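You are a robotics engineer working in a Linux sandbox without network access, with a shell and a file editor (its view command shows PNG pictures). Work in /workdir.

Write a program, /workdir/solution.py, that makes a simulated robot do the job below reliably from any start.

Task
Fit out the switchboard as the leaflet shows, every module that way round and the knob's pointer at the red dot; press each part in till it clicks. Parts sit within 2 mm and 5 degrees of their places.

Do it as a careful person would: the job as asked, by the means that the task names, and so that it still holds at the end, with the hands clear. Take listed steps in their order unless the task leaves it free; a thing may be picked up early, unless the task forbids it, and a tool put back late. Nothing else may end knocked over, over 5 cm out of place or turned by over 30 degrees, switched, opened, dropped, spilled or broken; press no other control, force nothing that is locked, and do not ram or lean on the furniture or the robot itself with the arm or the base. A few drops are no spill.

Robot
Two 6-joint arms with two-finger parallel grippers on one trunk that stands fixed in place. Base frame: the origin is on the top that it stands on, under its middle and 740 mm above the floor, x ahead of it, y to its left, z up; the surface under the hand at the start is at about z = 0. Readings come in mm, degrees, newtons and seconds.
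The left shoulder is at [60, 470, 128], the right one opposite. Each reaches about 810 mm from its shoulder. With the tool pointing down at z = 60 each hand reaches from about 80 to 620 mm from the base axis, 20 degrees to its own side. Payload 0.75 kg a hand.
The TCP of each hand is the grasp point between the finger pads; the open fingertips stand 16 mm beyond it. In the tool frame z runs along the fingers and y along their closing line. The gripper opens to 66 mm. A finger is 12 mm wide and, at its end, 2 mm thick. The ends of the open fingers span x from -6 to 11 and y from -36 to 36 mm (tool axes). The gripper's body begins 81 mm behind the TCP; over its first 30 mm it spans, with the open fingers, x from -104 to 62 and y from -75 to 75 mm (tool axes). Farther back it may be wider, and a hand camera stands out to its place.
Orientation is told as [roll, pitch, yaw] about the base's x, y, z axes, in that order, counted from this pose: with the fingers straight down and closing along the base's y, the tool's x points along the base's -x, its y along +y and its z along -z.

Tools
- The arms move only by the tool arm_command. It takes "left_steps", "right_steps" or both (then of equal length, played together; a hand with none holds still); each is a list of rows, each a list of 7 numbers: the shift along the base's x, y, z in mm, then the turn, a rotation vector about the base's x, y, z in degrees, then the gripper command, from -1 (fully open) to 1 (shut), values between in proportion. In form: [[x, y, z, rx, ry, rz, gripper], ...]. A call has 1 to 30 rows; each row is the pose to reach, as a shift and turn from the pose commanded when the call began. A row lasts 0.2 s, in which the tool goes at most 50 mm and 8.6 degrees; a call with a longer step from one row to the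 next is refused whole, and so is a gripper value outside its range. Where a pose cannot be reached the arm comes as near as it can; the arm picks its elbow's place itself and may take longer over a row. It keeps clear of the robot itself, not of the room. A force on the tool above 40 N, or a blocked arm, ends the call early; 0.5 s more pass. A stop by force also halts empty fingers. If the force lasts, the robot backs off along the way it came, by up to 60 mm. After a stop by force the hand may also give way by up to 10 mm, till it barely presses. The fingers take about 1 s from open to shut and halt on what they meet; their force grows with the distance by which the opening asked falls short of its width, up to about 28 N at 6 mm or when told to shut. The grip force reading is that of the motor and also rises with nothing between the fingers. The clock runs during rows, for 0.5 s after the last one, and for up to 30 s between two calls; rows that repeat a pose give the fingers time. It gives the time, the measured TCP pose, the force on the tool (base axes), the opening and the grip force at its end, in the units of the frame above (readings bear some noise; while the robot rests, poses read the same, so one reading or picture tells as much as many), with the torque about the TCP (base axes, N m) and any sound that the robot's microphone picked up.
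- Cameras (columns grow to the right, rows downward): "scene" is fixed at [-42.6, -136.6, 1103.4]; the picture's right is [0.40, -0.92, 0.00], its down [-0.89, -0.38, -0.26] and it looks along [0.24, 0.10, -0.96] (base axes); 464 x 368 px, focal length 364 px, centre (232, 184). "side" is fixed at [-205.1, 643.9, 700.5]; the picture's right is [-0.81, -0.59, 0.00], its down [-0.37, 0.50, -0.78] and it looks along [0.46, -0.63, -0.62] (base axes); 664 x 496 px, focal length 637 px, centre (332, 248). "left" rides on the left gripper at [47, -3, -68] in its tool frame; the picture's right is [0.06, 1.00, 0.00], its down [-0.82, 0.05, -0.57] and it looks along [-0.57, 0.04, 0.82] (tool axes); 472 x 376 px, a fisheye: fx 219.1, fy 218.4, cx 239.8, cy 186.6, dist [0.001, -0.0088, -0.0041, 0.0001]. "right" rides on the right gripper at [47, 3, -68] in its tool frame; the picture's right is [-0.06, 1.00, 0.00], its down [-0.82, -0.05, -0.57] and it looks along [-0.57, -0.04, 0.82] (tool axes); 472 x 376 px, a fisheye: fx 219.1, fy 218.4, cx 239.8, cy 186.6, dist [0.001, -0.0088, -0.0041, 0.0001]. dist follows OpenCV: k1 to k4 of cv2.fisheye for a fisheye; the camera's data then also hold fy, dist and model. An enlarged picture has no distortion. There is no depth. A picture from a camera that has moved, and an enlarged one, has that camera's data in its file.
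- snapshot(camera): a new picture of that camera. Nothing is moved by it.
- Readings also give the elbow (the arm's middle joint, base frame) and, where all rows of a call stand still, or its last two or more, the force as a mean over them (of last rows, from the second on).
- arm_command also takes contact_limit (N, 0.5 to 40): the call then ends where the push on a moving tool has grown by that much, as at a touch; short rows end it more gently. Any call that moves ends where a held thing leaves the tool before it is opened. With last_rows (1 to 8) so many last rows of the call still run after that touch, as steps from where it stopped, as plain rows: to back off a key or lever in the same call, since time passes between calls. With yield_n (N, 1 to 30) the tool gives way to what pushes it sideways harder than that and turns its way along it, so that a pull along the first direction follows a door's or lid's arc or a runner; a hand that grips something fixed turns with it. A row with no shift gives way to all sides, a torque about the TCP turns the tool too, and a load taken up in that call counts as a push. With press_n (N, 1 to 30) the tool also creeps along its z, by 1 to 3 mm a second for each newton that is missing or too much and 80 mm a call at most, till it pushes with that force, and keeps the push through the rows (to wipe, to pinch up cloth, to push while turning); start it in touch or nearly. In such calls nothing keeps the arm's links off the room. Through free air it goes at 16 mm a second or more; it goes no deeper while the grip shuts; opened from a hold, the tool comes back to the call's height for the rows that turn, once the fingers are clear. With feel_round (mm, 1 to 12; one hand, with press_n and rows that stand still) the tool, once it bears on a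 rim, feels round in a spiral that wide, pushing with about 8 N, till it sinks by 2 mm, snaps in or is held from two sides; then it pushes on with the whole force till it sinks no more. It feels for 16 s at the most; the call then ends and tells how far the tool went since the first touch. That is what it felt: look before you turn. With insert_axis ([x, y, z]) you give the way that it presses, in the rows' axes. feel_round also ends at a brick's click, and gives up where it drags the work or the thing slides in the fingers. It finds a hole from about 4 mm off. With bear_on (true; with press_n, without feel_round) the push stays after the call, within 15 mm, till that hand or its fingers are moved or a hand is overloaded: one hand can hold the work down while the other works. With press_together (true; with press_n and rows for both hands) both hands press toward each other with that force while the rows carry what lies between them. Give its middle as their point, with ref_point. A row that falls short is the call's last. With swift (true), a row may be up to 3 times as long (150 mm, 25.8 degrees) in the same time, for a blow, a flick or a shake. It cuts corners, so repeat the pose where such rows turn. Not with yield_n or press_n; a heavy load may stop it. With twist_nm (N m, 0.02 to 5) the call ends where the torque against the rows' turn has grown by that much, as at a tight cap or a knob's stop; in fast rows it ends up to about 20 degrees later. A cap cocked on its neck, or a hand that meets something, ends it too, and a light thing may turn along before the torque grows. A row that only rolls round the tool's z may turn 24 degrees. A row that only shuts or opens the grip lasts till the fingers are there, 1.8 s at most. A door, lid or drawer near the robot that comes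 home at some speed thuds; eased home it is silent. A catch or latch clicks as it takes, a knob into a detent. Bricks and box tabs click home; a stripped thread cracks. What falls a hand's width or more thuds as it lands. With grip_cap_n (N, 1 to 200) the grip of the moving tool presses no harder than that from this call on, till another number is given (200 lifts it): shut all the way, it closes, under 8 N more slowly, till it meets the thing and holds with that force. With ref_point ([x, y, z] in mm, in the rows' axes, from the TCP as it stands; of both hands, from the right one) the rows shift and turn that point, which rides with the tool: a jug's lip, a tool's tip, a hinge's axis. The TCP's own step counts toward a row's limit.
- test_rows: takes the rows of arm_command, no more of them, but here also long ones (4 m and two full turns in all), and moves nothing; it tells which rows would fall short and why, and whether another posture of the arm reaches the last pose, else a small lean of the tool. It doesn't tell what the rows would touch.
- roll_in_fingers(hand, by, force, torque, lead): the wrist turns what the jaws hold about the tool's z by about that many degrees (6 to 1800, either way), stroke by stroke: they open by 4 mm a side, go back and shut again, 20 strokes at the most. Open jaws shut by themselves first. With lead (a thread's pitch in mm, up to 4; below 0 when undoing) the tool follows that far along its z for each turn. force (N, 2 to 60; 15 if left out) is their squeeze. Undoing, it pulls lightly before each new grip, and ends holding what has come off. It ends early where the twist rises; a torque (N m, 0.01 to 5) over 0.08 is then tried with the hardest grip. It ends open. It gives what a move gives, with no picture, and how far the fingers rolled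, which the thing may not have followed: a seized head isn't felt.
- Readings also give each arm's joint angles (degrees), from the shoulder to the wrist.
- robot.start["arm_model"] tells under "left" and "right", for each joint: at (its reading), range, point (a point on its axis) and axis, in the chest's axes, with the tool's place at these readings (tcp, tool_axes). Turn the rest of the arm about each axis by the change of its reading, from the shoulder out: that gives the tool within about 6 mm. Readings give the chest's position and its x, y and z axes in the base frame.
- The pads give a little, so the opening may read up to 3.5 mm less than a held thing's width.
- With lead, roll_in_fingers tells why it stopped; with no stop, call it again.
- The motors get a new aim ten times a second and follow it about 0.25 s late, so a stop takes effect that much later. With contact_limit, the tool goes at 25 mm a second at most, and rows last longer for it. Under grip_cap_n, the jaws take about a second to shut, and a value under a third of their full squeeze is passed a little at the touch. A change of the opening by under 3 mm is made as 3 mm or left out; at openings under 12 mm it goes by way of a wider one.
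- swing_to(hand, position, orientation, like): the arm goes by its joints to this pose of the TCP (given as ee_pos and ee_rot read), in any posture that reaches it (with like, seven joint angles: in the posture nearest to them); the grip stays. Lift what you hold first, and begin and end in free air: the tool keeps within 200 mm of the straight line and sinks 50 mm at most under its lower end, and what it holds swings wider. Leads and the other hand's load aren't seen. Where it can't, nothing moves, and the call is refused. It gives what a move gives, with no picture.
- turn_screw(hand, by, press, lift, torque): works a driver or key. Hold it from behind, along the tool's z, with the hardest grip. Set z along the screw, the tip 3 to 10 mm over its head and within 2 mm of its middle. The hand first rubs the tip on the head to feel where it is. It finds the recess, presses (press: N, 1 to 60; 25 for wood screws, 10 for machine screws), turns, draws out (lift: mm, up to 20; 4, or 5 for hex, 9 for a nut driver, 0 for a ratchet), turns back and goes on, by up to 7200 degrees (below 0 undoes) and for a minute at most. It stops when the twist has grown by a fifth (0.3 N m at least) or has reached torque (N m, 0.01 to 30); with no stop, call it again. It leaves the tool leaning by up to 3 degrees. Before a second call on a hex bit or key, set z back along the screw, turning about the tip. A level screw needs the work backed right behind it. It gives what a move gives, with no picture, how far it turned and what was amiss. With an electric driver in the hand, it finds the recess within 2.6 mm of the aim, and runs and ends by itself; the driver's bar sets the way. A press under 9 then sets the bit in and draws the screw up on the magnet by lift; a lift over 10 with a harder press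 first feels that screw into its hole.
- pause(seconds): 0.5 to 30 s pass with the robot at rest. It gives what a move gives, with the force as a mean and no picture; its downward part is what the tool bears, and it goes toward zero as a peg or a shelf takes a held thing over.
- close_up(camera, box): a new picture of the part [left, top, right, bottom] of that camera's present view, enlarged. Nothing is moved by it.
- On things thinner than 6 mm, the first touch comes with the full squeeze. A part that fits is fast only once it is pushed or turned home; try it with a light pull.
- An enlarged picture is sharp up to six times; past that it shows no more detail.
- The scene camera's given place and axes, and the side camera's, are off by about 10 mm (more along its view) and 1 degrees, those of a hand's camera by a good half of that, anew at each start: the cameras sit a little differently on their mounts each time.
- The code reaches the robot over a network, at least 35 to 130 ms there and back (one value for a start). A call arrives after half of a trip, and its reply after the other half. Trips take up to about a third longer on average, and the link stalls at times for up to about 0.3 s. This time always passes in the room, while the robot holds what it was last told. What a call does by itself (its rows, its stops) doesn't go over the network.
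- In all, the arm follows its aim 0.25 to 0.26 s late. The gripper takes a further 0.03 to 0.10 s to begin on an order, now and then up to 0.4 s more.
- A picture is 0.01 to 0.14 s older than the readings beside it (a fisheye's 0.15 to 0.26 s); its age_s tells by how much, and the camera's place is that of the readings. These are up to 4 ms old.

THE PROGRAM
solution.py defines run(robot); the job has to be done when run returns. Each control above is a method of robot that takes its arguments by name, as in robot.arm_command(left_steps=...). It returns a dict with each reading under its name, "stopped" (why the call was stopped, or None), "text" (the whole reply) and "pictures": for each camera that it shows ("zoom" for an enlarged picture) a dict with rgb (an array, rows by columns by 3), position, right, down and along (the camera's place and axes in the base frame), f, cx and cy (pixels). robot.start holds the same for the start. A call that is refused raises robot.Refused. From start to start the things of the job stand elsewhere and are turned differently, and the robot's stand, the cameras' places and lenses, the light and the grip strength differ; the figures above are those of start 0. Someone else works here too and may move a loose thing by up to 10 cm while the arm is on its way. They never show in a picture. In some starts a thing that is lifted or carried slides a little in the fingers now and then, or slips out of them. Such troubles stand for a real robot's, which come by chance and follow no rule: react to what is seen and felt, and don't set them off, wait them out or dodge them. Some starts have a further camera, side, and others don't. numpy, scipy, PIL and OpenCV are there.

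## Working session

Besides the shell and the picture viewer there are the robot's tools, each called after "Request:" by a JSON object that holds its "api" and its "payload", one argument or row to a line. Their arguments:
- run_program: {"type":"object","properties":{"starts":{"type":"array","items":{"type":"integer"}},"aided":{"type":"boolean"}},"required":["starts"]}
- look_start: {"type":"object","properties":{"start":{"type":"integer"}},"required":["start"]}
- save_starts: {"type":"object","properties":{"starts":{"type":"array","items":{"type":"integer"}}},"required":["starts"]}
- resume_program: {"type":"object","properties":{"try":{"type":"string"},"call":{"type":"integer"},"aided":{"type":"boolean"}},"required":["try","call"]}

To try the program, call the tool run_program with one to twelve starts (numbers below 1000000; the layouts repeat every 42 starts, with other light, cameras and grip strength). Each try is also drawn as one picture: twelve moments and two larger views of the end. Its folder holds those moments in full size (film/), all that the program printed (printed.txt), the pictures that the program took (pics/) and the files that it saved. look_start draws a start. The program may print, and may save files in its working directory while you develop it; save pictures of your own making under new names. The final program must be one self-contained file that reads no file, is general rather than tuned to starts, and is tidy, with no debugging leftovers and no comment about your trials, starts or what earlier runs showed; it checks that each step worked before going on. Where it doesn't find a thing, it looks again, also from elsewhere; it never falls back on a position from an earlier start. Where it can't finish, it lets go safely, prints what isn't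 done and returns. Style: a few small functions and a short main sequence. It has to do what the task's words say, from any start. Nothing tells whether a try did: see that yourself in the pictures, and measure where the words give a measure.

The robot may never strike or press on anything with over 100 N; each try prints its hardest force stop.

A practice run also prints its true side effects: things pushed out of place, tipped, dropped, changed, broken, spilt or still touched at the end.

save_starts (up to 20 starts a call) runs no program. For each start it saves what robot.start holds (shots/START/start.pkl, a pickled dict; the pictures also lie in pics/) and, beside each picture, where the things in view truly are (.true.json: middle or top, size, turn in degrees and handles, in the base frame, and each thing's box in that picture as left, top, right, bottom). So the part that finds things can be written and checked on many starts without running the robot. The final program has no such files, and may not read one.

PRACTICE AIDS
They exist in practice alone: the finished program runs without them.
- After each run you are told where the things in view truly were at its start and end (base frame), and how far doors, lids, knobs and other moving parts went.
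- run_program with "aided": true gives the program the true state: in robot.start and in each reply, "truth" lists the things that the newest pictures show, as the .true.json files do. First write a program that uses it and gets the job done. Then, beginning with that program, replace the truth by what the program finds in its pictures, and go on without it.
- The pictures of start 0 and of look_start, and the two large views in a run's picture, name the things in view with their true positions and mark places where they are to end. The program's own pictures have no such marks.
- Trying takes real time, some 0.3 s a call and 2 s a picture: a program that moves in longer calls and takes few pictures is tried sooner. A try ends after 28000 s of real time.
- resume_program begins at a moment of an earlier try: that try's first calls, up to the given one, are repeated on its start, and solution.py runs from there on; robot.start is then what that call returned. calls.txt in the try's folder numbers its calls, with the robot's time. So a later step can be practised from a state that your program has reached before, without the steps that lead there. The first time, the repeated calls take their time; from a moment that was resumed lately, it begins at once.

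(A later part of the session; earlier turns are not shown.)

```bash
cd /workdir; sed -n 1,560p solution.py
```

```text
"""Fits out the switchboard as its leaflet shows.

The parts are found by fitting their shapes to the pictures. Each is taken (and stood down and taken
anew if it lies badly), lined up over its place by the hand's camera, and pressed in till it snaps.
"""
import copy
from contextlib import suppress

import cv2
import numpy as np
from scipy.optimize import linprog
from scipy.spatial import ConvexHull
from scipy.spatial.transform import Rotation

# ---------------------------------------------------------------- poses (4 x 4, mm and degrees)

X, Y, Z = np.eye(3)
SAME = np.eye(4)


def pose(at=(0, 0, 0), turn=(0, 0, 0)):
    T = np.eye(4)
    T[:3, :3] = cv2.Rodrigues(np.radians(np.array(turn, float)))[0]
    T[:3, 3] = at
    return T


def turned(axis, degrees):
    return pose(turn=np.multiply(axis, degrees))


def raised(T, height):
    return pose((0, 0, height)) @ T


def inv(T):
    return np.linalg.inv(T)


def carry(T, points):
    return np.asarray(points) @ T[:3, :3].T + T[:3, 3]


def norm(v):
    return np.linalg.norm(v, axis=-1)


def unit(v):
    return v / (norm(v)[..., None] + 1e-12)


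def step(A, B):
    """Shift and turn, both in the outer axes, that bring pose A to pose B."""
    turn = Rotation.from_matrix(B[:3, :3] @ A[:3, :3].T).as_rotvec(degrees=True)
    return np.r_[B[:3, 3] - A[:3, 3], turn]


def stepped(T, d):
    """Pose T after the shift and turn d."""
    return pose(T[:3, 3] + d[:3], d[3:6]) @ pose(-T[:3, 3]) @ T


def apart(A, B):
    """Distance and angle between two poses."""
    return norm(step(A, B).reshape(2, 3))


def between(A, B, shift, turn):
    """The poses that lead from A to B in steps no longer than these."""
    count = int(max(apart(A, B) / [shift, turn])) + 1
    return [stepped(A, step(A, B) * (k + 1) / count) for k in range(count)]


def heading(v):
    return np.degrees(np.arctan2(v[1], v[0]))


def lean(v):
    """Angle of a unit vector from straight up."""
    return np.degrees(np.arccos(np.clip(v[2], -1, 1)))


def solve(residuals, x, rounds=5):
    """Gauss-Newton: the x that makes the residuals small."""
    for _ in range(rounds):
        r = residuals(x)
        J = np.stack([(residuals(x + d) - r) / 1e-3 for d in 1e-3 * np.eye(len(x))], 1)
        x = x - np.linalg.lstsq(J, r, rcond=None)[0]
    return x


# ---------------------------------------------------------------- shapes made of convex pieces

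TABLE, WHITE, GREY, DARK, BLACK, RED, BLUE, GOLD, WOOD, HOLE = range(10)
UPRIGHT = 10  # added to a stuff on faces that do not look up


class Piece:
    """The hull of some corners, rounded off by `bevel`, of one stuff."""

    def __init__(self, stuff, corners, bevel=0.0, spacing=2.0):
        self.stuff, self.corners, self.bevel = stuff, np.array(corners, float), bevel
        hull = ConvexHull(self.corners)
        self.planes = np.unique(hull.equations.round(6) + 0.0, axis=0) - [0, 0, 0, bevel]
        rims = []
        for i, face in enumerate(hull.simplices):
            for k, j in enumerate(hull.neighbors[i]):
                n1, n2 = hull.equations[i, :3], hull.equations[j, :3]
                a, b = self.corners[np.delete(face, k)]
                length = np.linalg.norm(b - a)
                if i < j and n1 @ n2 < 0.9999 and length > 0.3:
                    count = int(np.ceil(length / spacing))
                    rims += [np.r_[a + (b - a) * (s + 0.5) / count, unit(b - a), n1, n2, bevel]
                             for s in range(count)]
        self.rims = np.array(rims)

    def moved(self, T):
        piece, R = copy.copy(self), T[:3, :3].T
        piece.corners, piece.planes = carry(T, self.corners), self.planes @ inv(T)
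        directions = [self.rims[:, k:k + 3] @ R for k in (3, 6, 9)]
        piece.rims = np.hstack([carry(T, self.rims[:, :3]), *directions, self.rims[:, 12:]])
        return piece


def block(stuff, x, y, z, bevel=0.0, place=np.eye(4), spacing=2.0):
    """A cuboid; each extent is a (low, high) pair or a size about zero."""
    ends = [np.array(e if np.ndim(e) else (-e / 2, e / 2)) + [bevel, -bevel] for e in (x, y, z)]
    corners = [(a, b, c) for a in ends[0] for b in ends[1] for c in ends[2]]
    return Piece(stuff, carry(place, corners), bevel, spacing)


def ring(radius, z, sides=32):
    around = np.linspace(0, 2 * np.pi, sides, endpoint=False)
    return np.c_[np.cos(around), np.sin(around), 0 * around] * radius * (1 + (np.pi / sides) ** 2 / 3) + z * Z


def drum(stuff, x, y, radius, z, sides=12):
    return Piece(stuff, np.vstack([ring(radius, h, sides) for h in z]) + [x, y, 0])


def film(z, layer=1):
    """The z extent of a mark printed on a face at height z."""
    return z, z + 0.02 * layer


class Shape:
    def __init__(self, *pieces):
        self.pieces = pieces
        self.stuffs = np.array([p.stuff for p in pieces])
        self.planes = np.vstack([p.planes for p in pieces]).astype(np.float32)
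        self.firsts = np.cumsum([0] + [len(p.planes) for p in pieces[:-1]])
        self.rims = np.vstack([p.rims for p in pieces])
        self.owners = np.repeat(np.arange(len(pieces)), [len(p.rims) for p in pieces])
        self.corners = np.vstack([p.corners for p in pieces])
        self.middle = (self.corners.min(0) + self.corners.max(0)) / 2
        self.radius = norm(self.corners - self.middle).max() + 2

    def hit(self, T, eye, rays):
        """For rays from `eye`, the distance to the shape at pose T and the stuff that is met."""
        eye, rays = carry(inv(T), eye), rays @ T[:3, :3]
        sight = self.middle - eye
        near = np.flatnonzero((rays @ sight) ** 2 > sight @ sight - self.radius ** 2)
        along = self.planes[:, :3] @ rays[near].T.astype(np.float32)
        t = -(self.planes @ np.r_[eye, 1].astype(np.float32))[:, None] / (along + np.float32(1e-12))
        enter = np.maximum.reduceat(np.where(along < 0, t, 0), self.firsts)
        enter[enter >= np.minimum.reduceat(np.where(along < 0, np.inf, t), self.firsts)] = np.inf
        depth, stuff = np.full(len(rays), np.inf), np.zeros(len(rays), int)
        upright = (self.planes[:, :3] @ T[2, :3] < 0.5)[(t == enter.min(0)).argmax(0)]
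        depth[near], stuff[near] = enter.min(0), self.stuffs[enter.argmin(0)] + UPRIGHT * upright
        return depth, stuff


def stuff_along(things, eye, rays):
    """Distance and stuff of the nearest of `things`, (shape, pose) pairs, on each ray."""
    depth, stuff = np.full(len(rays), np.inf), np.full(len(rays), TABLE)
    for shape, T in things:
        t, met = shape.hit(T, eye, rays)
        nearer = t < depth
        depth[nearer], stuff[nearer] = t[nearer], met[nearer]
    return depth, stuff


# ---------------------------------------------------------------- the parts

BODY, FACE = 19.84, 28.94  # where a module's cap begins and ends
DECK, ROW = 40, 43  # the box's height, and its rows' distance from its middle
PITCH, DEPTH = 22.5, 25  # of a narrow bay


def module(cap, units, *marks):
    return Shape(block(DARK, 22.62 * units - 4.6, 37.75, (0, BODY), 0.5),
                 block(cap, 22.62 * units - 0.1, 45.14, (BODY, FACE), 0.8), *marks)


def switch(cap, mark, corners=((5.2, 12.65), (5.2, 17.3))):
    rocker = pose(29.45 * Z, 4.1 * X)
    printed = [(s * x, y, z) for x, y in corners for s in (-1, 1) for z in film(1)]
    return module(cap, 1, block(cap, 15.2, 38.66, (-3, 1), 0.4, rocker), Piece(mark, carry(rocker, printed), spacing=1))


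def empty_box():
    pieces = [block(WOOD, 240, 176, (-DECK, 0), 1.2, spacing=6)]
    for y, widths in ((ROW, (1, 1, 1, 1, 1, 1, 2)), (-ROW, (2, 1, 2, 1, 2))):
        ribs = PITCH * np.cumsum([-4, *widths])
        pieces.append(block(GREY, 192, 50, film(0), place=pose(y * Y), spacing=4))
        pieces += [block(HOLE, (a + 1.6, b - 1.6), 38.8, film(0, 2), place=pose(y * Y), spacing=4)
                   for a, b in zip(ribs, ribs[1:])]
    return Shape(*pieces)


PIN_HOLES = [(0, 11.6, 4.15), (8.25, 0, 2.28), (-8.25, 0, 2.28), (9.56, -10.52, 3), (-9.56, -10.52, 3)]
DIAL = [carry(turned(Z, -50 * k), 18.42 * Y)[:2] for k in range(5)]
SHAPES = dict(
    light=switch(WHITE, RED),
    power=switch(RED, WHITE),
    bell=switch(BLUE, WHITE, [(0.5, -2.4), (3.3, -5), (5.2, -13.1)]),
    socket=module(WHITE, 2, *[drum(BLACK, *hole, film(FACE)) for hole in PIN_HOLES]),
    fuse=module(BLACK, 2, block(WHITE, 31.4, (-17.96, 2.78), (FACE - 2, FACE + 1), 0.5),
                drum(RED, 0, 13.66, 4.15, film(FACE))),
    regulator=module(GREY, 2, drum(RED, *DIAL[0], 1.9, film(FACE)), drum(GREY, 0, 0, 3, (FACE, 40)),
                     *[drum(BLACK, *dot, 1.15, film(FACE), 8) for dot in DIAL[1:]]),
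    knob=Shape(Piece(WHITE, [*ring(14.08, 0), *ring(12.82, 15.9), *ring(11.92, 17)]),
               block(RED, 2.2, (2.03, 11.6), (16, 17.25), spacing=0.7)),
    frame=Shape(*[block(GOLD, 206, y, (0, 8), 0.6, spacing=4) for y in ((-29.4, -23.5), (23.5, 29.4))],
                *[block(GOLD, x, 58.8, (0, 8), 0.6) for x in ((-103, -91), (91, 103))]),
    box=empty_box(),
    leaflet=Shape(block(WHITE, (0, 1), 420, (0, 297), place=turned(Y, 30), spacing=8)),
    finger=Shape(Piece(BLACK, [(s * x, y, z) for s in (-1, 1) for x, ys, z in (
        (5.05, (0, 1.6), 16), (17.8, (3.25, 13.9), -30), (28, (3, 24), -70)) for y in ys], spacing=1)))


# ---------------------------------------------------------------- pictures

TABLE_RGB = np.array([100, 130, 95.])
# Per stuff: mean and spread of (log brightness, greenness, warmth).
COLOURS = np.array([
    [0.00, 0.26, 0.05, 0.35, 0.07, 0.10],
    [0.55, 0.01, 0.10, 0.33, 0.05, 0.12],
    [0.20, 0.00, 0.05, 0.38, 0.05, 0.10],
    [-0.40, 0.00, 0.08, 0.42, 0.05, 0.12],
    [-1.10, 0.01, 0.10, 0.50, 0.07, 0.15],
    [-0.20, -0.60, 1.30, 0.45, 0.25, 0.40],
    [-0.20, 0.05, -0.90, 0.45, 0.15, 0.35],
    [0.35, 0.20, 0.75, 0.35, 0.10, 0.25],
    [-0.40, -0.12, 0.75, 0.50, 0.12, 0.30],
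    [-0.90, -0.04, 0.30, 0.55, 0.09, 0.35]], np.float32)
COLOURS = np.r_[COLOURS, COLOURS + np.float32([-0.42, 0.05, 0.05, 0.12, 0.015, 0.02])]


def tint(rgb):
    r, g, b = np.moveaxis(np.log(rgb + 12), -1, 0)
    return np.stack([np.log((rgb.mean(-1) + 12) / 120), g - (r + b) / 2, r - b], -1)


def misfit(tints, stuff):
    """How badly colours suit a stuff, as a squared distance."""
    return (((tints - COLOURS[stuff, :3]) / COLOURS[stuff, 3:]) ** 2).sum(-1)


def suits(tints, stuff):
    return 1 / (1 + (misfit(tints, stuff) / 7) ** 2)


class View:
    """A picture, balanced on the table's green, and its camera's pose T."""

    def __init__(self, picture, gain=None):
        self.f = np.array([picture['f'], picture.get('fy', picture['f'])])
        self.centre = np.array([picture['cx'], picture['cy']]) - 0.5
        self.dist = picture.get('dist')
        self.T = pose(picture['position'])
        self.T[:3, :3] = Rotation.from_matrix(np.c_[picture['right'], picture['down'], picture['along']]).as_matrix()
        rgb = picture['rgb'].astype(np.float32)
        few = rgb[::4, ::4].reshape(-1, 3)
        green = few[(few[:, 1] ** 2 > 1.35 * few[:, 0] * few[:, 2]) & (few[:, 1] > few.max(1) - 1) & (few[:, 1] > 40)]
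        self.gain = TABLE_RGB / np.median(green, 0) if gain is None and len(green) > 50 else gain
        self.rgb = rgb * np.float32(1 if self.gain is None else self.gain)
        self.size = np.array(rgb.shape[1::-1])

    def bent(self, angle):
        return angle * np.polyval([*self.dist[::-1], 1], angle ** 2)

    def pixels(self, points):
        p = carry(inv(self.T), points)
        if self.dist is None:
            return p[..., :2] / np.maximum(p[..., 2:], 1e-3) * self.f + self.centre
        angle = np.arctan2(np.linalg.norm(p[..., :2], axis=-1, keepdims=True), p[..., 2:])
        return unit(p[..., :2]) * self.bent(np.minimum(angle, 1.5)) * self.f + self.centre

    def rays(self, pixels):
        p = (pixels - self.centre) / self.f
        if self.dist is None:
            return unit(np.c_[p, np.ones(len(p))]) @ self.T[:3, :3].T
        angles = np.linspace(0, 1.5, 200)
        angle = np.interp(np.linalg.norm(p, axis=1), self.bent(angles), angles)
        return np.c_[unit(p) * np.sin(angle)[:, None], np.cos(angle)] @ self.T[:3, :3].T

    def spots(self, pixels, height):
        """Where the pixels' rays come down to a height."""
        rays = self.rays(np.atleast_2d(pixels))
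        return self.T[:3, 3] + rays * (height - self.T[2, 3]) / np.minimum(rays[:, 2:], -0.02)

    def shows(self, pixels, margin=3):
        inside = ((pixels > margin) & (pixels < self.size - 1 - margin)).all(-1)
        if self.dist is not None:
            inside &= np.linalg.norm((pixels - self.centre) / self.f, axis=-1) < 1.02
        return inside

    def colours(self, pixels):
        return cv2.remap(self.rgb, pixels.astype(np.float32), None, cv2.INTER_LINEAR,
                         borderMode=cv2.BORDER_REPLICATE)


# ---------------------------------------------------------------- fitting a shape's outlines to a picture

def outline(view, shape, T, others):
    """Visible points of the shape's outlines: place, outward image normal, stuff inside and outside."""
    eye, rims = view.T[:3, 3], shape.rims
    sight = unit(rims[:, :3] - carry(inv(T), eye))
    out = unit(np.cross(rims[:, 3:6], sight))
    out *= np.sign(((rims[:, 6:9] + rims[:, 9:12]) * out).sum(1))[:, None]
    points = rims[:, :3] + out * rims[:, 12:]
    pixels = view.pixels(carry(T, points))
    keep = ((rims[:, 6:9] * sight).sum(1) * (rims[:, 9:12] * sight).sum(1) < 0) & view.shows(pixels)
    index = np.flatnonzero(keep)
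    points, pixels, inner = points[keep], pixels[keep], shape.stuffs[shape.owners[keep]]
    along = unit(view.pixels(carry(T, points + 0.1 * rims[keep, 3:6])) - pixels)
    normal = np.c_[along[:, 1], -along[:, 0]]
    normal *= np.sign(((view.pixels(carry(T, points + 0.1 * out[keep])) - pixels) * normal).sum(1))[:, None]
    distance = np.linalg.norm(carry(T, points) - eye, axis=1)
    span = (1.5 + 0.3 * view.f[0] / distance)[:, None]
    rays = view.rays(np.vstack([pixels - span * normal, pixels + span * normal]))
    depth, stuff = (a.reshape(2, -1) for a in stuff_along([(shape, T)] + others, eye, rays))
    slack = 1.5 + 6 * span[:, 0] * distance / view.f[0]
    seen = (stuff[0] % UPRIGHT == inner) & (stuff[1] % UPRIGHT != inner) & (depth.min(0) > distance - slack)
    return index[seen], points[seen], pixels[seen], normal[seen], *stuff[:, seen]


def edges(view, pixels, normal, inner, outer, reach):
    """How far along each normal the wanted change of colour lies, and how clear it is (0 to 1)."""
    s = np.arange(-reach - 3, reach + 4)
    line = pixels[:, None] + s[:, None] * normal[:, None]
    aside = 1.2 * np.c_[normal[:, 1], -normal[:, 0]][:, None]
    rgb = sum(view.colours(line + k * aside) for k in (-1, 0, 1)) / 3
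    tints = tint(rgb)
    own, other = suits(tints, inner[:, None]), suits(tints, outer[:, None])
    slope = np.linalg.norm(rgb[:, 2:] - rgb[:, :-2], axis=2)
    before, here, after = slope[:, 1:-3], slope[:, 2:-2], slope[:, 3:-1]
    clear = here / (here + 12) * own[:, :-6] * np.maximum(other, 0.5 * (1 - own))[:, 6:]
    clear *= (here >= before) & (here >= after)
    rows, best = np.arange(len(pixels)), (clear * np.exp(-(s[3:-3] / reach) ** 2)).argmax(1)
    a, b, c = before[rows, best], here[rows, best], after[rows, best]
    return s[3:-3][best] + np.clip((a - c) / (2 * (a + c - 2 * b) - 1e-6), -0.5, 0.5), clear[rows, best]


def fit(views, shape, T, others=(), sigma=(20, 20, 20, 10, 10, 10), reaches=(16, 10, 6, 4, 3), start=None):
    """The pose near T (spread `sigma`) whose outlines lie on the edges, and the share of them that do."""
    wanted, sigma, share = T, np.array(sigma, float), 0.0
    T = T if start is None else start
    for reach in reaches:
        found = []
        for view in views:
            _, points, pixels, normal, inner, outer = outline(view, shape, T, list(others))
            if len(points):
                off, clear = edges(view, pixels, normal, inner, outer, reach)
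                found.append((view, points, pixels + off[:, None] * normal, normal, clear))
        if sum(len(f[1]) for f in found) < 15:
            return T, 0.0
        clear = np.concatenate([f[4] for f in found])

        def gaps(T):
            return np.concatenate([((v.pixels(carry(T, p)) - u) * n).sum(1) for v, p, u, n, _ in found])

        gap = gaps(T)
        J = np.stack([(gaps(stepped(T, 0.01 * d)) - gap) / 0.01 for d in np.eye(6)], 1)
        d, prior = np.zeros(6), step(wanted, T)
        for soft in np.geomspace(reach, max(0.6, reach / 6), 6):
            w = clear / (1 + ((gap + J @ d) / soft) ** 2) ** 2 / (2 * soft) ** 2
            d = -np.linalg.solve(J.T @ (J * w[:, None]) + np.diag(sigma ** -2), J.T @ (w * gap) + prior / sigma ** 2)
        T = stepped(T, d)
        share = np.mean(np.minimum(1, clear / 0.2) * (np.abs(gap + J @ d) < 1.8))
    return T, share


def sweep(view, guesses, others, reach, grain):
    """Slide each (shape, pose) guess by up to `reach` mm; gives the area that speaks for it, and its pose."""
    eye, play = view.T[:3, 3], int(reach / grain)
    corners = np.vstack([carry(T, shape.corners) for shape, T in guesses])
    stride = grain * view.f[0] / norm(corners.mean(0) - eye)
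    pixels = np.clip(view.pixels(corners), -300, view.size + 300)
    low, high = pixels.min(0) - (play + 3) * stride, pixels.max(0) + (play + 4) * stride
    grid = np.stack(np.meshgrid(*[np.arange(a, b, stride) for a, b in zip(low, high)]), -1)
    rays = view.rays(grid.reshape(-1, 2)).reshape(*grid.shape[:2], 3)
    depth, behind = (a.reshape(grid.shape[:2]) for a in stuff_along(others, eye, rays.reshape(-1, 3)))
    hidden = (behind != TABLE) & (eye[2] + np.minimum(depth, 1e4) * rays[..., 2] > corners[:, 2].max())
    samples = np.array([(0.1, 0.3), (0.3, -0.1), (-0.1, -0.3), (-0.3, 0.1)])
    tints = tint(sum(view.colours(grid + stride * d) for d in samples) / 4)
    shown, ground = np.float32(view.shows(grid, 0) & ~hidden), suits(tints, behind)
    votes = [shown * (ground - 1) / 2] + [shown * (suits(tints, stuff) - ground) for stuff in range(1, len(COLOURS))]
    inner = rays[play:len(rays) - play, play:rays.shape[1] - play]
    results = []
    for shape, T in guesses:
        drawn = stuff_along([(shape, T)], eye, inner.reshape(-1, 3))[1].reshape(inner.shape[:2])
        near = cv2.dilate(np.uint8(drawn), np.ones((5, 5))) > 0
        total = sum(cv2.matchTemplate(votes[s], np.float32(near & (drawn == s)), cv2.TM_CCORR)
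                    for s in np.unique(drawn))
        row, column = np.unravel_index(total.argmax(), total.shape)
        middle = carry(T, shape.middle)
        there = view.spots(view.pixels(middle) + stride * np.array([column - play, row - play]), middle[2])[0]
        results.append((total.max() * grain ** 2, pose(there - middle) @ T if play else T))
    return results


def lock(views, shape, T, others, sigma, good, tries=12, reaches=(24, 16, 10, 6, 4, 3, 3)):
    """Like fit, but begun from several sides until the share is `good`."""
    best, dice = (T, 0.0), np.random.default_rng(0)
    for k in range(tries):
        start = stepped(best[0] if k % 2 else T, dice.normal(0, sigma) * 0.4 * (k > 0))
        best = max(best, fit(views, shape, T, others, sigma, reaches, start), key=lambda found: found[1])
        if best[1] > good:
            break
    return best


# ---------------------------------------------------------------- an arm's joints

SIDES = dict(left=1, right=-1)
DOWN = np.diag([-1., 1, -1, 1])
AXES = np.array([Z, Y, Y, X, Y, X])
UPPER, FORE, HAND = np.array([59.55, 0, 300]), 300, 199.7
LINKS = [SAME, pose(UPPER, -90 * Y), pose(FORE * X), SAME, SAME, pose(HAND * X, 90 * Y)]
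MASSES = [(1, 0.8, UPPER / 2), (2, 0.6, 130 * X), (2, 0.2, FORE * X), (4, 0.7, 90 * X)]
GIVE = np.array([0.2, 0.2, 0.12, 0.7, 0.35, 0.7])  # degrees per N m


def shoulder(side):
    return np.array([60, 470 * SIDES[side], 128.])


def chain(side, q):
    """The frames of the six joints at the angles q, and the tool's."""
    frames, T = [], pose(shoulder(side))
    for axis, angle, link in zip(AXES, q, LINKS):
        frames.append(T @ turned(axis, angle))
        T = frames[-1] @ link
    return np.array(frames + [T])


def tool_at(side, q):
    return chain(side, q)[6]


def angles(side, T):
    """Joint angles for one tool pose or many; the elbow's is 0 beyond the reach."""
    wrist = T[..., :3, 3] - HAND * T[..., :3, 2] - shoulder(side)
    out, up, far, upper = norm(wrist[..., :2]), wrist[..., 2], norm(wrist), norm(UPPER)
    waist = np.arctan2(wrist[..., 1], wrist[..., 0])
    rise = np.arctan2(out, up) - np.arccos(np.minimum(1, (upper ** 2 + far ** 2 - FORE ** 2) / (2 * upper * far)))
    dip = np.arctan2(upper * np.cos(rise) - up, out - upper * np.sin(rise))
    fore = Rotation.from_euler('ZY', np.stack([waist, dip], -1)).as_matrix()
    M = fore.swapaxes(-1, -2) @ T[..., :3, :3] @ LINKS[5][:3, :3].T
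    rise -= np.arctan2(UPPER[0], UPPER[2])
    return np.degrees(np.stack([waist, rise, (dip - rise + np.pi / 2) * (far < upper + FORE),
                                np.arctan2(M[..., 1, 0], -M[..., 2, 0]), np.arccos(np.clip(M[..., 0, 0], -1, 1)),
                                np.arctan2(M[..., 0, 1], M[..., 0, 2])], -1))


def torques(side, q, push=(0, 0, 0)):
    """What the arm's weight and a force on the tool put on each joint (N m)."""
    frames = chain(side, q)
    loads = [(j, carry(frames[j], at), -9.8 * mass * Z) for j, mass, at in MASSES] + [(5, frames[6, :3, 3], push)]
    axes = np.einsum('jab,jb->ja', frames[:6, :3, :3], AXES)
    return sum((np.cross(at - frames[:6, :3, 3], force) * axes).sum(1) * (np.arange(6) <= j)
               for j, at, force in loads) / 1000


def within(q, elbow):
    """Whether joint angles are well inside their ranges, with the elbow bent at least so far."""
    return ((q > [-150, -95, elbow, -110, 14, -166]) & (q < [150, 68, 170, 110, 121, 166])).all(-1)


# ---------------------------------------------------------------- cameras and arms

class Miss(Exception):
    """A step did not work."""


class Camera:
    """Takes pictures; `mend` brings the place that is told for it to its true place."""

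    def __init__(self, robot, name):
        self.robot, self.name, self.mend, self.wide = robot, name, SAME, None

    def view(self, picture, gain=None):
        view = View(picture, gain)
        view.T = self.mend @ view.T
        return view

    def look(self):
        self.wide = self.view(self.robot.snapshot(camera=self.name)['pictures'][self.name])
        return self.wide

    def zoom(self, points, margin):
        """An enlarged picture of the points, with a margin in mm."""
        pixels = self.wide.pixels(points)
        margin *= self.wide.f[0] / norm(points.mean(0) - self.wide.T[:3, 3])
        box = np.clip([pixels.min(0) - margin, pixels.max(0) + margin], 0, self.wide.size).astype(int)
        if (box[1] - box[0]).min() < 12:
            return self.wide
        reply = self.robot.close_up(camera=self.name, box=box.ravel().tolist())
        return self.view(reply['pictures']['zoom'], self.wide.gain)


class Arm(Camera):
    """One arm. Its angles q and tool pose T are the readings with the joints' offsets taken out."""

    def __init__(self, robot, side):
        super().__init__(robot, side)
        self.offsets, self.mount, self.bias = np.zeros(6), SAME, np.zeros(3)
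        self.opening, self.part, self.hold, self.width, self.snaps = 66, None, None, 0, 0
        self.read(robot.start)
        camera = View(robot.start['pictures'][side]).T
        self.bias = camera[:3, 3] - carry(self.told, (47, -2.8 * SIDES[side], -68.5))
        self.read(robot.start)
        self.lens, self.aimed = inv(self.told) @ camera, self.aim(self.readings, 0)

    def read(self, reply):
        turn = Rotation.from_euler('xyz', reply[self.name + '_ee_rot'], degrees=True).as_rotvec(degrees=True)
        self.told = pose(reply[self.name + '_ee_pos'] + self.bias, turn) @ DOWN
        self.load = reply[self.name + '_force'][2]
        self.readings, self.gap = angles(self.name, self.told), reply[self.name + '_finger_gap']
        self.snaps += any(sound in str(reply.get('heard')) for sound in ('snap', 'click'))
        self.adjust(self.offsets, self.mount)

    def adjust(self, offsets, mount):
        self.offsets, self.mount, self.q = offsets, mount, self.readings + offsets
        self.T = tool_at(self.name, self.q)
        self.mend = self.T @ mount @ inv(self.told)

    def has_lost(self):
        """Whether the part that it took has slipped out."""
        return self.part is not None and self.gap < self.width - 8

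    def fingers(self):
        return [(SHAPES['finger'], self.T @ turned(Z, a) @ pose(Y * self.gap / 2)) for a in (0, 180)]

    def friction(self, q):
        """By how much each joint's aim has to lead it (degrees)."""
        return np.array([0.14, 0.48 + 0.072 * abs(torques(self.name, q)[1]), 0.38, 0.13, 0.19, 0.2])

    def aim(self, q, lead, push=0):
        return q + lead - GIVE * torques(self.name, q, push * Z)

    def rows(self, way):
        """The rows that lead from the first pose through the others; their turn runs on past half a circle."""
        rows = np.array([step(way[0], T) for T in way])
        for before, turn in zip(rows[:, 3:], rows[1:, 3:]):
            turn[:] = min(turn, turn - 360 * unit(turn), key=lambda t: norm(t - before))
        return {self.name + '_steps': [[*row, float(1 - self.opening / 33)] for row in rows[1:].tolist()]}
```

```bash
cd /workdir; sed -n 560,1000p solution.py
```

```text
    def aims(self, path, push=0):
        """The aims that take the joints through a path, easing off; they lead by sag, friction and a downward push."""
        q, aims = self.readings, [self.aimed]
        lead = np.clip(self.aimed - self.aim(q, 0), -self.friction(q), self.friction(q))
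        path = np.array([self.q, *path]) - self.offsets
        for goal in [*path[1:-1], *[path[-1] + (path[-2] - path[-1]) * rest for rest in (0.5, 0.2, 0.05, 0)]]:
            q, lead = goal, np.clip(lead + 25 * (goal - q), -self.friction(goal), self.friction(goal))
            aims.append(self.aim(q, lead, push))
        return np.array(aims), lead

    def reaches(self, path):
        """Whether the robot would follow a path of joint angles."""
        aims, _ = self.aims(path)
        way = [tool_at(self.name, q) for q in aims[np.linspace(0, len(aims) - 1, min(31, len(aims))).astype(int)]]
        return 'every row is in reach' in self.robot.test_rows(**self.rows(way))['text']

    def send(self, poses, **options):
        """Command the way from the first of the poses through the others; True if nothing stopped it."""
        way = [poses[0]]
        for A, B in zip(poses, poses[1:]):
            way += between(A, B, 45, 8)
        while len(way) > 1:
            count = next((k for k, T in enumerate(way[:30]) if apart(way[0], T)[1] > 150), min(30, len(way) - 1))
            reply = self.robot.arm_command(**self.rows(way[:count + 1]), **options)
            self.read(reply)
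            if reply['stopped'] or 'out of reach' in reply['text']:
                self.aimed = self.readings if reply['stopped'] else self.aim(self.readings, 0)
                return False
            way = way[count:]
        return True

    def play(self, path, push=0, **options):
        """Run the joints through a path; True if nothing stopped them."""
        began, (aims, lead) = self.readings, self.aims(path, push)
        if not self.send([tool_at(self.name, a) for a in aims], **options):
            return False
        self.aimed = aims[-1]
        if not push:
            band = self.friction(self.readings)
            left = np.clip(self.aimed - self.aim(self.readings, 0), -band, band)
            self.aimed = self.aim(self.readings, np.where(np.abs(self.readings - began) > 0.15, lead, left))
        return True

    def straight(self, T):
        """The joints' path of a straight move to the pose T."""
        path = angles(self.name, np.array(between(self.T, T, 30, 7)))
        if not within(path, 16).all():
            raise Miss('out of reach')
        return path

    def line(self, T, **options):
        return self.play(self.straight(T), **options)

    def lift(self, height):
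        """Go straight up; at the end of the reach, swing up from the shoulder."""
        path = angles(self.name, np.array(between(self.T, raised(self.T, height), 30, 7)))
        if not within(path[-1], 20):
            swing = np.degrees(height / norm((self.T[:3, 3] - shoulder(self.name))[:2]))
            path = self.q - np.outer(np.linspace(0, swing, 4)[1:], np.eye(6)[1])
        self.play(path)

    def grip(self, opening):
        self.opening = opening
        self.send([SAME, SAME])


# ---------------------------------------------------------------- finding things

NARROW, WIDE = ('light', 'power', 'bell'), ('socket', 'fuse', 'regulator')
SMALL = NARROW + WIDE + ('knob',)
CELL, CORNER = 3, np.array([-240, -720])
GRID = CORNER + CELL * np.indices((360, 480)).transpose(1, 2, 0)


def cells(points):
    """Where points fall on the table's grid."""
    index = np.clip(((points[..., :2] - CORNER) / CELL + 0.5).astype(int), 0, np.array(GRID.shape[:2]) - 1)
    return index[..., 0], index[..., 1]


def disc(radius):
    return cv2.getStructuringElement(cv2.MORPH_ELLIPSE, (2 * round(radius / CELL) + 1,) * 2)


def from_above(view, height):
    """The picture's tints on the table's grid, and where the picture shows it."""
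    points = np.dstack([GRID, np.full(GRID.shape[:2], height)])
    pixels, sight = view.pixels(points), unit(view.T[:3, 3] - points)
    return tint(view.colours(pixels)), view.shows(pixels, 0) & (sight[..., 2] > 0.45)


def rests(kind):
    """The ways in which a part can lie, about the origin; upright first."""
    tilts = [0 * X] + dict(frame=[], box=[], knob=[180 * X, 90 * Y, -90 * Y]).get(
        kind, [83.6 * Y, -83.6 * Y, 78.5 * X, -78.5 * X, 180 * X])
    return [settled(kind, pose(turn=tilt) @ pose(-SHAPES[kind].middle)) for tilt in tilts]


def lowest(kind, T):
    return min(carry(T, p.corners)[:, 2].min() - p.bevel for p in SHAPES[kind].pieces)


def settled(kind, T, along=Z):
    """A pose that is about on the table, slid along a line till it rests there."""
    low = lowest(kind, T)
    return pose(-along * low / along[2]) @ T if low < (0 if kind == 'frame' else 12) else T


def lying(kinds, spot, ways=3, turns=range(0, 360, 15)):
    """Guesses, (kind, pose), of parts lying at a spot."""
    return [(kind, pose(spot, a * Z) @ rest) for kind in kinds for rest in RESTS[kind][:ways] for a in turns]


def tumbled(kind, middle):
    """Guesses of a part that is turned any way about its middle."""
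    turns = Rotation.random(1500, 0).as_rotvec(degrees=True)
    return [(kind, pose(middle, turn) @ pose(-SHAPES[kind].middle)) for turn in turns]


def twins(kind, T):
    """The kinds and poses that have the same outline."""
    kinds = NARROW if kind in NARROW else WIDE if kind in WIDE else [kind]
    turns = 4 if kind in WIDE else dict(knob=24, frame=1).get(kind, 2)
    return [(k, T @ turned(Z, 360 * n / turns)) for k in kinds for n in range(turns)]


def ranked(view, guesses, others, reach, grain):
    """The guesses, slid to where they suit the picture, the best first: (score, kind, pose)."""
    found = sweep(view, [(SHAPES[kind], T) for kind, T in guesses], others, reach, grain)
    return sorted([(score, kind, T) for (score, T), (kind, _) in zip(found, guesses)], key=lambda f: -f[0])


def marks_seen(view, kind, T, others):
    """The share of the outlines of a part's marks that the picture shows."""
    index, _, *points = outline(view, SHAPES[kind], T, others)
    mark = SHAPES[kind].owners[index] > (kind != 'knob')
    if not mark.any():
        return 0
    slack = 1 + 0.5 * view.f[0] / norm(T[:3, 3] - view.T[:3, 3])
    off, clear = edges(view, *(a[mark] for a in points), int(slack) + 3)
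    return (np.minimum(1, clear / 0.2) * (np.abs(off) < slack)).sum() / (mark.sum() + 8)


def recognise(view, guesses, others, reach, sigma, plain=0.5):
    """The kind and pose that the picture shows best, and the share of its outlines that are seen.

    That share is cut where less than `plain` of the part stands out by its colours."""
    results, tried = [], []
    for _, kind, T in ranked(view, guesses, others, reach, 2.0):
        if any(kind == k and apart(T, other)[1] < 25 for k, other in tried):
            continue
        T, _ = lock([view], SHAPES[kind], T, others, sigma, 0.8, 3, (32, 20, 12, 8, 5))
        tried += [(k, twin) for k, twin in twins(kind, T) if k == 'knob' or abs(twin[:3, 0] @ T[:3, 0]) > 0.9]
        alike = [(k, *fit([view], SHAPES[k], twin, others, sigma, (8, 4, 3))) for k, twin in twins(kind, T)]
        swept = sweep(view, [(SHAPES[k], twin) for k, twin, _ in alike], others, 0, 2 / 3)
        areas = np.maximum([area for area, _ in swept], 1)
        merits = areas / areas.max() + [share + 1.5 * marks_seen(view, k, twin, others) for k, twin, share in alike]
        kind, T, share = alike[merits.argmax()]
        share *= min(1, areas.max() / SHAPES[kind].radius ** 2 / plain)
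        results.append((areas.max() * share ** 2, kind, T, share))
        if len(results) == 5 or share > 0.85:
            break
    return max(results, key=lambda r: r[0])[1:]


def paint(canvas, points, value):
    cv2.fillConvexPoly(canvas, cv2.convexHull(np.int32(np.c_[cells(points)[::-1]])), float(value))


def green_cells(view, height=0):
    tints, seen = from_above(view, height)
    return cv2.morphologyEx(np.uint8(seen & (suits(tints, TABLE) > 0.5)), cv2.MORPH_OPEN, disc(3))


def far_edge(view):
    """How far ahead the table reaches; a wall stands behind it."""
    top = cv2.morphologyEx(green_cells(view), cv2.MORPH_OPEN, disc(9))
    return GRID[top > 0, 0].max(initial=600)


def lumps(view, known, taken, least):
    """Spots where something of a part's size lies, off the known things and the taken cells; bright ones first."""
    (tints, seen), green = from_above(view, 15), green_cells(view, 15)
    table, taken = np.zeros_like(green), np.uint8(taken)
    paint(table, GRID[green > 0], 1)
    for shape, T in known:
        for piece in shape.pieces:
            paint(taken, view.spots(view.pixels(carry(T, piece.corners)), 15), 1)
    solid = cv2.morphologyEx(table & np.uint8(seen) & ~green & ~cv2.dilate(taken, disc(6)), cv2.MORPH_OPEN, disc(6))
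    solid &= ~cv2.morphologyEx(solid, cv2.MORPH_OPEN, disc(39))
    bright = np.isin(np.argmin([misfit(tints, stuff) for stuff in range(UPRIGHT)], 0), (WHITE, GREY, RED, BLUE))
    amount = cv2.GaussianBlur(np.float32(solid) * (0.2 + bright), (0, 0), 10 / CELL)
    peaks = (amount > least) & (amount == cv2.dilate(amount, disc(18))) & (cv2.blur(np.float32(green), (31, 31)) > 0.2)
    return [np.r_[spot, 0] for spot in GRID[peaks][np.argsort(-amount[peaks])]]


RESTS = {kind: rests(kind) for kind in SMALL + ('frame', 'box')}


# ---------------------------------------------------------------- planning

HOVER = 45
MARGINS, CROWDING = (3, 6, 12, 21), (np.inf, 3, 1.2, 0.4)  # the cost of passing things by less than each margin
FEET = Shape(drum(BLACK, 0, 0, 57, (0, 58)), *[piece for y in (470, -470) for piece in (
    drum(BLACK, 60, y, 110, (0, 60), 24), drum(BLACK, 60, y, 60, (0, 120)), drum(BLACK, 60, y, 44, (0, 230)),
    block(BLACK, (-140, 60), (y - 60, y + 60), (0, 102)))])
STAND = Shape(*[block(WHITE, (0.577 * z - 17, 180), 430, (0, z)) for z in range(20, 281, 20)])
LEANS = [0, 180] + [s * a for a in (*range(7, 71, 7), 84, 98, 112, 119, 126, 133, 140, 160) for s in (1, -1)]


def relief(things):
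    """The height of the things over each cell of the table."""
    ground = np.zeros(GRID.shape[:2], np.float32)
    pieces = [carry(T, p.corners) for shape, T in things for p in shape.pieces]
    for corners in sorted(pieces, key=lambda c: c[:, 2].max()):
        paint(ground, corners, corners[:, 2].max())
    return ground


def hand_points(opening):
    """Points on the hand, in the tool's frame, each with the clearance that it needs."""
    fingers = [(x * (5.5 + 0.28 * back), s * (opening / 2 + y * (2 + 0.28 * back)), 16 - back, 0.5 + back / 8)
               for back in (0, 8, 16, 25, 35, 46, 58, 70) for x in np.linspace(-1, 1, 3 + back // 20)
               for y in (0, 1) for s in (-1, 1)]
    rail, motor = (-24, 18, 75, -81, -105), (-107, -35, 20, -100, -130)
    camera, wrist = (30, 59, 12, -58, -95), (-27, 27, 27, -150, -210)
    body = [(x, y, z, 8) for low, high, wide, *ends in (rail, motor, camera, wrist) for z in ends
            for x in np.linspace(low, high, (high - low) // 20 + 1) for y in np.linspace(-wide, wide, wide // 10 + 1)]
    return np.array(fingers + body, np.float32)


def sunk(ground, tools, points):
    """How far the hand is too low at each tool pose; infinitely so at the camera's leaning mast, or far aside."""
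    depths = []
    for some in np.array_split(np.float32(tools), len(tools) // 1000 + 1):
        at = points[:, :3] @ some[:, :3, :3].swapaxes(1, 2) + some[:, None, :3, 3]
        mast = np.hypot(at[..., 0] - 13 + 0.43 * np.maximum(at[..., 2] - 77, 0), at[..., 1]).min(1)
        barred = (mast < 34) | (np.abs(at[..., 1]).max(1) > 780)
        depths.append(np.where(barred, np.inf, (ground[(..., *cells(at))] + points[:, 3] - at[..., 2]).max(-1)))
    return np.concatenate(depths, -1)


def grasps(kind, by_ends):
    """The ways to hold a part: the tool's pose in the part's frame, and the width between the fingers."""
    body, cap = (np.ptp(p.corners, axis=0) + 2 * p.bevel for p in SHAPES[kind].pieces[:2])
    if kind == 'frame':
        ways = [(pose((x, 0, 6)), a, 58.8) for x in (0, 30, -30) for a in LEANS if abs(a) < 25]
    elif kind == 'knob':
        ways = [(pose(Z * (11 if abs(a) < 60 else 8.5), turn * Z), a, 26) for turn in range(0, 180, 30) for a in LEANS]
    else:
        ways = [(pose(24.5 * Z, turn * Z), a, cap[k]) if abs(a) < 100 else (pose(9 * Z, turn * Z), a, body[k])
                for turn, k in ((0, 1), (90, 0)) for a in LEANS]
    if kind in NARROW:
        ways += [(pose((0, y, 15), 90 * X), s * a, 30)
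                 for y in (0, 11, -11) for s in (1, -1) for a in range(48, 133, 7)]
    if by_ends and kind in NARROW:
        ways += [(pose((0, y, 15), 90 * X), a, 30) for y in (17, -17) for a in LEANS]
        ways += [(pose((0, y, 24.5), 90 * Z), a, cap[0]) for y in (17, -17) for a in LEANS]
    if by_ends and kind == 'frame':
        ways += [(pose((x, 0, 6 + abs(a) / 16), 90 * Z), a, 12) for x in (97, -97) for a in LEANS if abs(a) < 45]
    return [(pinch @ turned(Y, a) @ pose(11.5 * Z, flip * Z) @ DOWN, width)
            for pinch, a, width in ways for flip in (0, 180)]


def opening_for(width):
    return min(66, width + 14)


def strain(side, tools):
    """How awkward tool poses are for an arm; infinite where it can't come down to them."""
    q, above = angles(side, tools), angles(side, raised(tools, HOVER + 15))
    wrist = tools[:, :3, 3] - HAND * tools[:, :3, 2]
    fine = within(q, 36) & within(above, 24) & (np.abs(q[:, 5]) < 155)
    fine &= (wrist[:, 0] > 65) | (wrist[:, 1] * SIDES[side] > 80)
    excess = np.c_[(75 - q[:, 2]) / 20, (q[:, 2] - 135) / 20, (np.abs(q[:, 5]) - 110) / 50,
                   (40 - q[:, 4]) / 15, np.abs(q[:, 3]) / 90]
    return np.where(fine, (np.maximum(excess, 0) ** 2).sum(1), np.inf)


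def efforts(job, grounds, poses, ways):
    """The cost of holding a part at each of its poses, by each arm, in each way."""
    tools = np.array(poses)[:, None] @ np.array([grasp for grasp, _ in ways])
    widths = np.array([width for _, width in ways])
    cost = np.full((len(poses), 2, len(ways)), np.inf)
    for width in set(widths):
        n, g = np.nonzero((widths == width) & (tools[..., 2, 2] < -0.63) & (np.abs(tools[..., 2, 1]) < 0.5))
        if len(n):
            strains = np.stack([strain(side, tools[n, g]) for side in SIDES], 1)
            n, g, strains = (a[np.isfinite(strains.min(1))] for a in (n, g, strains))
            some = tools[n, g]
            clear = sunk(grounds, some, hand_points(opening_for(width))).T < 0
            extra = np.where(clear, 0, CROWDING[:len(grounds)]).sum(1)
            free = np.isfinite(extra)
            extra[free] += np.where(sunk(grounds[0], raised(some[free], HOVER + 10), hand_points(66)) < 0, 0, np.inf)
            extra += (lean(-some[:, :3, 2].T) / 30) ** 2 + (some[:, 2, 1] / 0.25) ** 2
            for T in job.failed:
                alike = (some[:, :3, :3] * T[:3, :3]).sum((1, 2)) > 2.9
                extra += 6 * (alike & (norm(some[:, :2, 3] - T[:2, 3]) < 12))
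            cost[n, :, g] = strains + extra[:, None]
    return cost


def stands(job, part, ways):
    """The poses in which a part can be stood on bare table, in the given ways."""
    room = cv2.distanceTransform(job.bare & np.uint8(job.ground(12, part) == 0), cv2.DIST_L2, 5) * CELL
    spots = GRID[::13, ::13][room[::13, ::13] > min(40, part.shape.radius + 6)]
    reach = np.min([norm(spots - shoulder(side)[:2]) for side in SIDES], 0)
    spots = spots[(reach < 600) & (spots[:, 0] > 40) & (np.abs(spots[:, 1]) < 420)]
    poses = [pose(np.r_[spot, 0], a * Z) @ rest for spot in spots for rest in ways for a in range(0, 360, 30)]
    return np.array([T for T in poses if room[cells(carry(T, part.shape.rims[::8, :3]))].min() > 6]).reshape(-1, 4, 4)


def route(job, part, goal, by_ends=False):
    """The first move of the cheapest chain, by way of the table, to the goal: arm, grasp, width and where to."""
    ways = grasps(part.kind, by_ends)
    grounds, tools = np.array([job.ground(margin, part) for margin in MARGINS]), np.array([grasp for grasp, _ in ways])
    start = efforts(job, grounds, [settled(part.kind, part.T)], ways)[0]
    finish = efforts(job, grounds[:1], [raised(goal, 6)], ways)[0]
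    fitting = (tools[:, 2, 2] < -0.88) & (np.abs(tools[:, 0, 3]) < 10)
    fitting &= (np.abs(tools[:, 1, 1]) > 0.95) | (part.kind == 'knob')
    finish += np.where(fitting, 20 * (1 + tools[:, 2, 2]) + np.abs(tools[:, 0, 3]) / 20, np.inf)
    for a, arm in enumerate(job.arms):
        start[a] += [min(1, max(apart(arm.T, raised(part.T @ grasp, HOVER)) / [100, 40])) for grasp in tools]
    onward = finish
    for count, enough in ((1, 5), (3, 23), (6, 1e9)):
        if not np.isfinite(start.min()) or (start + onward).min() <= start.min() + enough:
            break
        stops = stands(job, part, RESTS[part.kind][:count])
        stopping = efforts(job, grounds[:3], stops, ways)
        far = (norm(stops[:, :3, 3] - part.T[:3, 3]) + norm(stops[:, :3, 3] - goal[:3, 3])) / 400
        for _ in range(4):
            later = stopping + ((stopping + onward).min((1, 2), initial=np.inf) + 3 + far)[:, None, None]
            onward = np.minimum(finish, later.min(0, initial=np.inf))
    a, g = np.unravel_index((start + onward).argmin(), start.shape)
    if not np.isfinite(start[a, g] + onward[a, g]):
        if by_ends:
            raise Miss('no way to bring it')
        return route(job, part, goal, True)
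    return job.arms[a], *ways[g], None if finish[a, g] <= onward[a, g] else stops[later[:, a, g].argmin()]


def grounded(kind, T):
    return raised(T, -lowest(kind, T))


def any_stop(job, arm):
    """The easiest pose in which to put the held part down; a little high where the fingers would meet the table."""
    kind, grasp = arm.part.kind, inv(arm.hold)
    grounds = np.array([job.ground(margin) for margin in MARGINS])
    for ways, highest in ((RESTS[kind], 30), ([grounded(kind, DOWN @ arm.hold)], 50)):
        stops = stands(job, arm.part, ways)
        if len(stops):
            depth = sunk(0 * grounds[0], stops @ grasp, hand_points(opening_for(arm.gap)))
            stops[:, 2, 3] += np.clip(depth + 0.5, 0, highest)
            cost = efforts(job, grounds, stops, [(grasp, arm.gap)])[:, job.arms.index(arm), 0] + stops[:, 2, 3] / 2
            if np.isfinite(cost.min()):
                return stops[(cost + norm(stops[:, :3, 3] - job.box[:3, 3]) / 200).argmin()]
    raise Miss('no room to stand it')


def travel(job, arm, T, insist=False):
    """Go over everything to the pose T, coming down on it; with `insist`, even if the arm may fall short on the way."""
    ground, points = np.maximum(job.ground(12), 42), hand_points(max(arm.gap, arm.opening))
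    if arm.part:
        rims = carry(arm.hold, SHAPES[arm.part.kind].rims[::5, :3])
        points = np.r_[points, np.c_[rims, np.zeros(len(rims))]]
    start, end, job.goal, refusals = arm.q, angles(arm.name, T), T, 0
    for attempt in range(150):
        detour = start + (end - start) * np.sort(job.dice.random((2, 6)), 0)
        detour += job.dice.normal(0, [8, 12, 20, 12, 12, 25], (2, 6)) * min(1, attempt / 30 + refusals / 6)
        corners, path = [start, *detour[:2 * (attempt > 0)], end], [start]
        for a, b in zip(corners, corners[1:]):
            tools = [tool_at(arm.name, q) for q in np.linspace(a, b, 13)]
            count = int(12 * max(max(apart(A, B) / [40, 7.3]) for A, B in zip(tools, tools[1:]))) + 1
            path += list(np.linspace(a, b, count + 1)[1:])
        tools = np.array([tool_at(arm.name, q) for q in path])
        depth = np.r_[sunk(ground, tools[:1], points[-1:]), sunk(ground, tools[1:], points)]
        need = np.pad(np.clip(depth + 22 - attempt / 12, 10, 200), 1)
        tools[:, 2, 3] += np.max([need[:-2], need[1:-1], need[2:]], 0)
        path = angles(arm.name, tools)
        if within(path[1:], 18).all() and sunk(ground, tools[1:], points).max() < 0:
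            if not (insist and refusals >= 25 or arm.reaches([*path, end])):
                refusals += 1
                continue
            if not arm.play([*path, end]) or apart(arm.T, T)[0] > 25:
                raise Miss('stopped on the way')
            return
    raise Miss('no free way')


def park(job, but=None):
    for arm in job.arms:
        T = pose((330, 560 * SIDES[arm.name], 230), 18 * SIDES[arm.name] * Z) @ DOWN
        if arm is not but and apart(arm.T, T)[0] > 30:
            travel(job, arm, T, insist=True)


def lookouts(job, arm, point, count):
    """Unlike poses from which the hand's camera sees a point."""
    tools = []
    for _ in range(2500):
        T = pose(turn=np.r_[job.dice.uniform(-28, 28, 2), 0]) @ turned(Z, job.dice.uniform(-180, 180)) @ DOWN
        camera = T @ arm.lens
        sight = unit(camera[:3, 2] - 0.15 * camera[:3, 1] + job.dice.normal(0, 0.15, 3))
        tools.append(pose(point - sight * job.dice.uniform(150, 300) - camera[:3, 3]) @ T)
    tools = np.array(tools)
    ground = cv2.dilate(np.maximum(job.ground(3), 42), disc(30))
    tools = tools[(strain(arm.name, tools) < 3.5) & (sunk(ground, tools, hand_points(66)) < -50)]
    tools = tools[np.argsort(norm(tools[:, :3, 3] - point))[:max(60, len(tools) // 2)]]
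    if not len(tools):
        return []
    q = angles(arm.name, tools) / [10, 15, 25, 15, 15, 60]
    picks = [norm(q - q.mean(0)).argmin()]
    while len(picks) < count:
        picks.append(np.min([norm(q - q[p]) for p in picks], 0).argmax())
    return tools[sorted(picks, key=lambda p: q[p, 5])]


def visit(job, spot):
    """Take a picture of a spot with a hand; gives that arm, or None if neither gets there."""
    for arm in sorted(job.arms, key=lambda arm: norm(shoulder(arm.name) - spot)):
        for T in lookouts(job, arm, spot, 1):
            park(job, arm)
            arm.opening = 66
            with suppress(Miss):
                travel(job, arm, T)
                arm.look()
                return arm


# ---------------------------------------------------------------- what is known of the table

def bays(row, *middles):
    return [pose((x * PITCH, row * ROW, -BODY)) for x in middles]


# The leaflet's steps: each kind of part with its places in the box's frame.
STEPS = [('light', bays(1, -3.5, -2.5, -1.5, 0.5, 1.5)), ('regulator', bays(1, 3)), ('bell', bays(1, -0.5)),
         ('socket', bays(-1, 0, 3)), ('power', bays(-1, -1.5, 1.5)), ('fuse', bays(-1, -3)),
         ('knob', [raised(bays(1, 3)[0], FACE)]), ('frame', [pose(ROW * Y), pose(-ROW * Y)])]
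```

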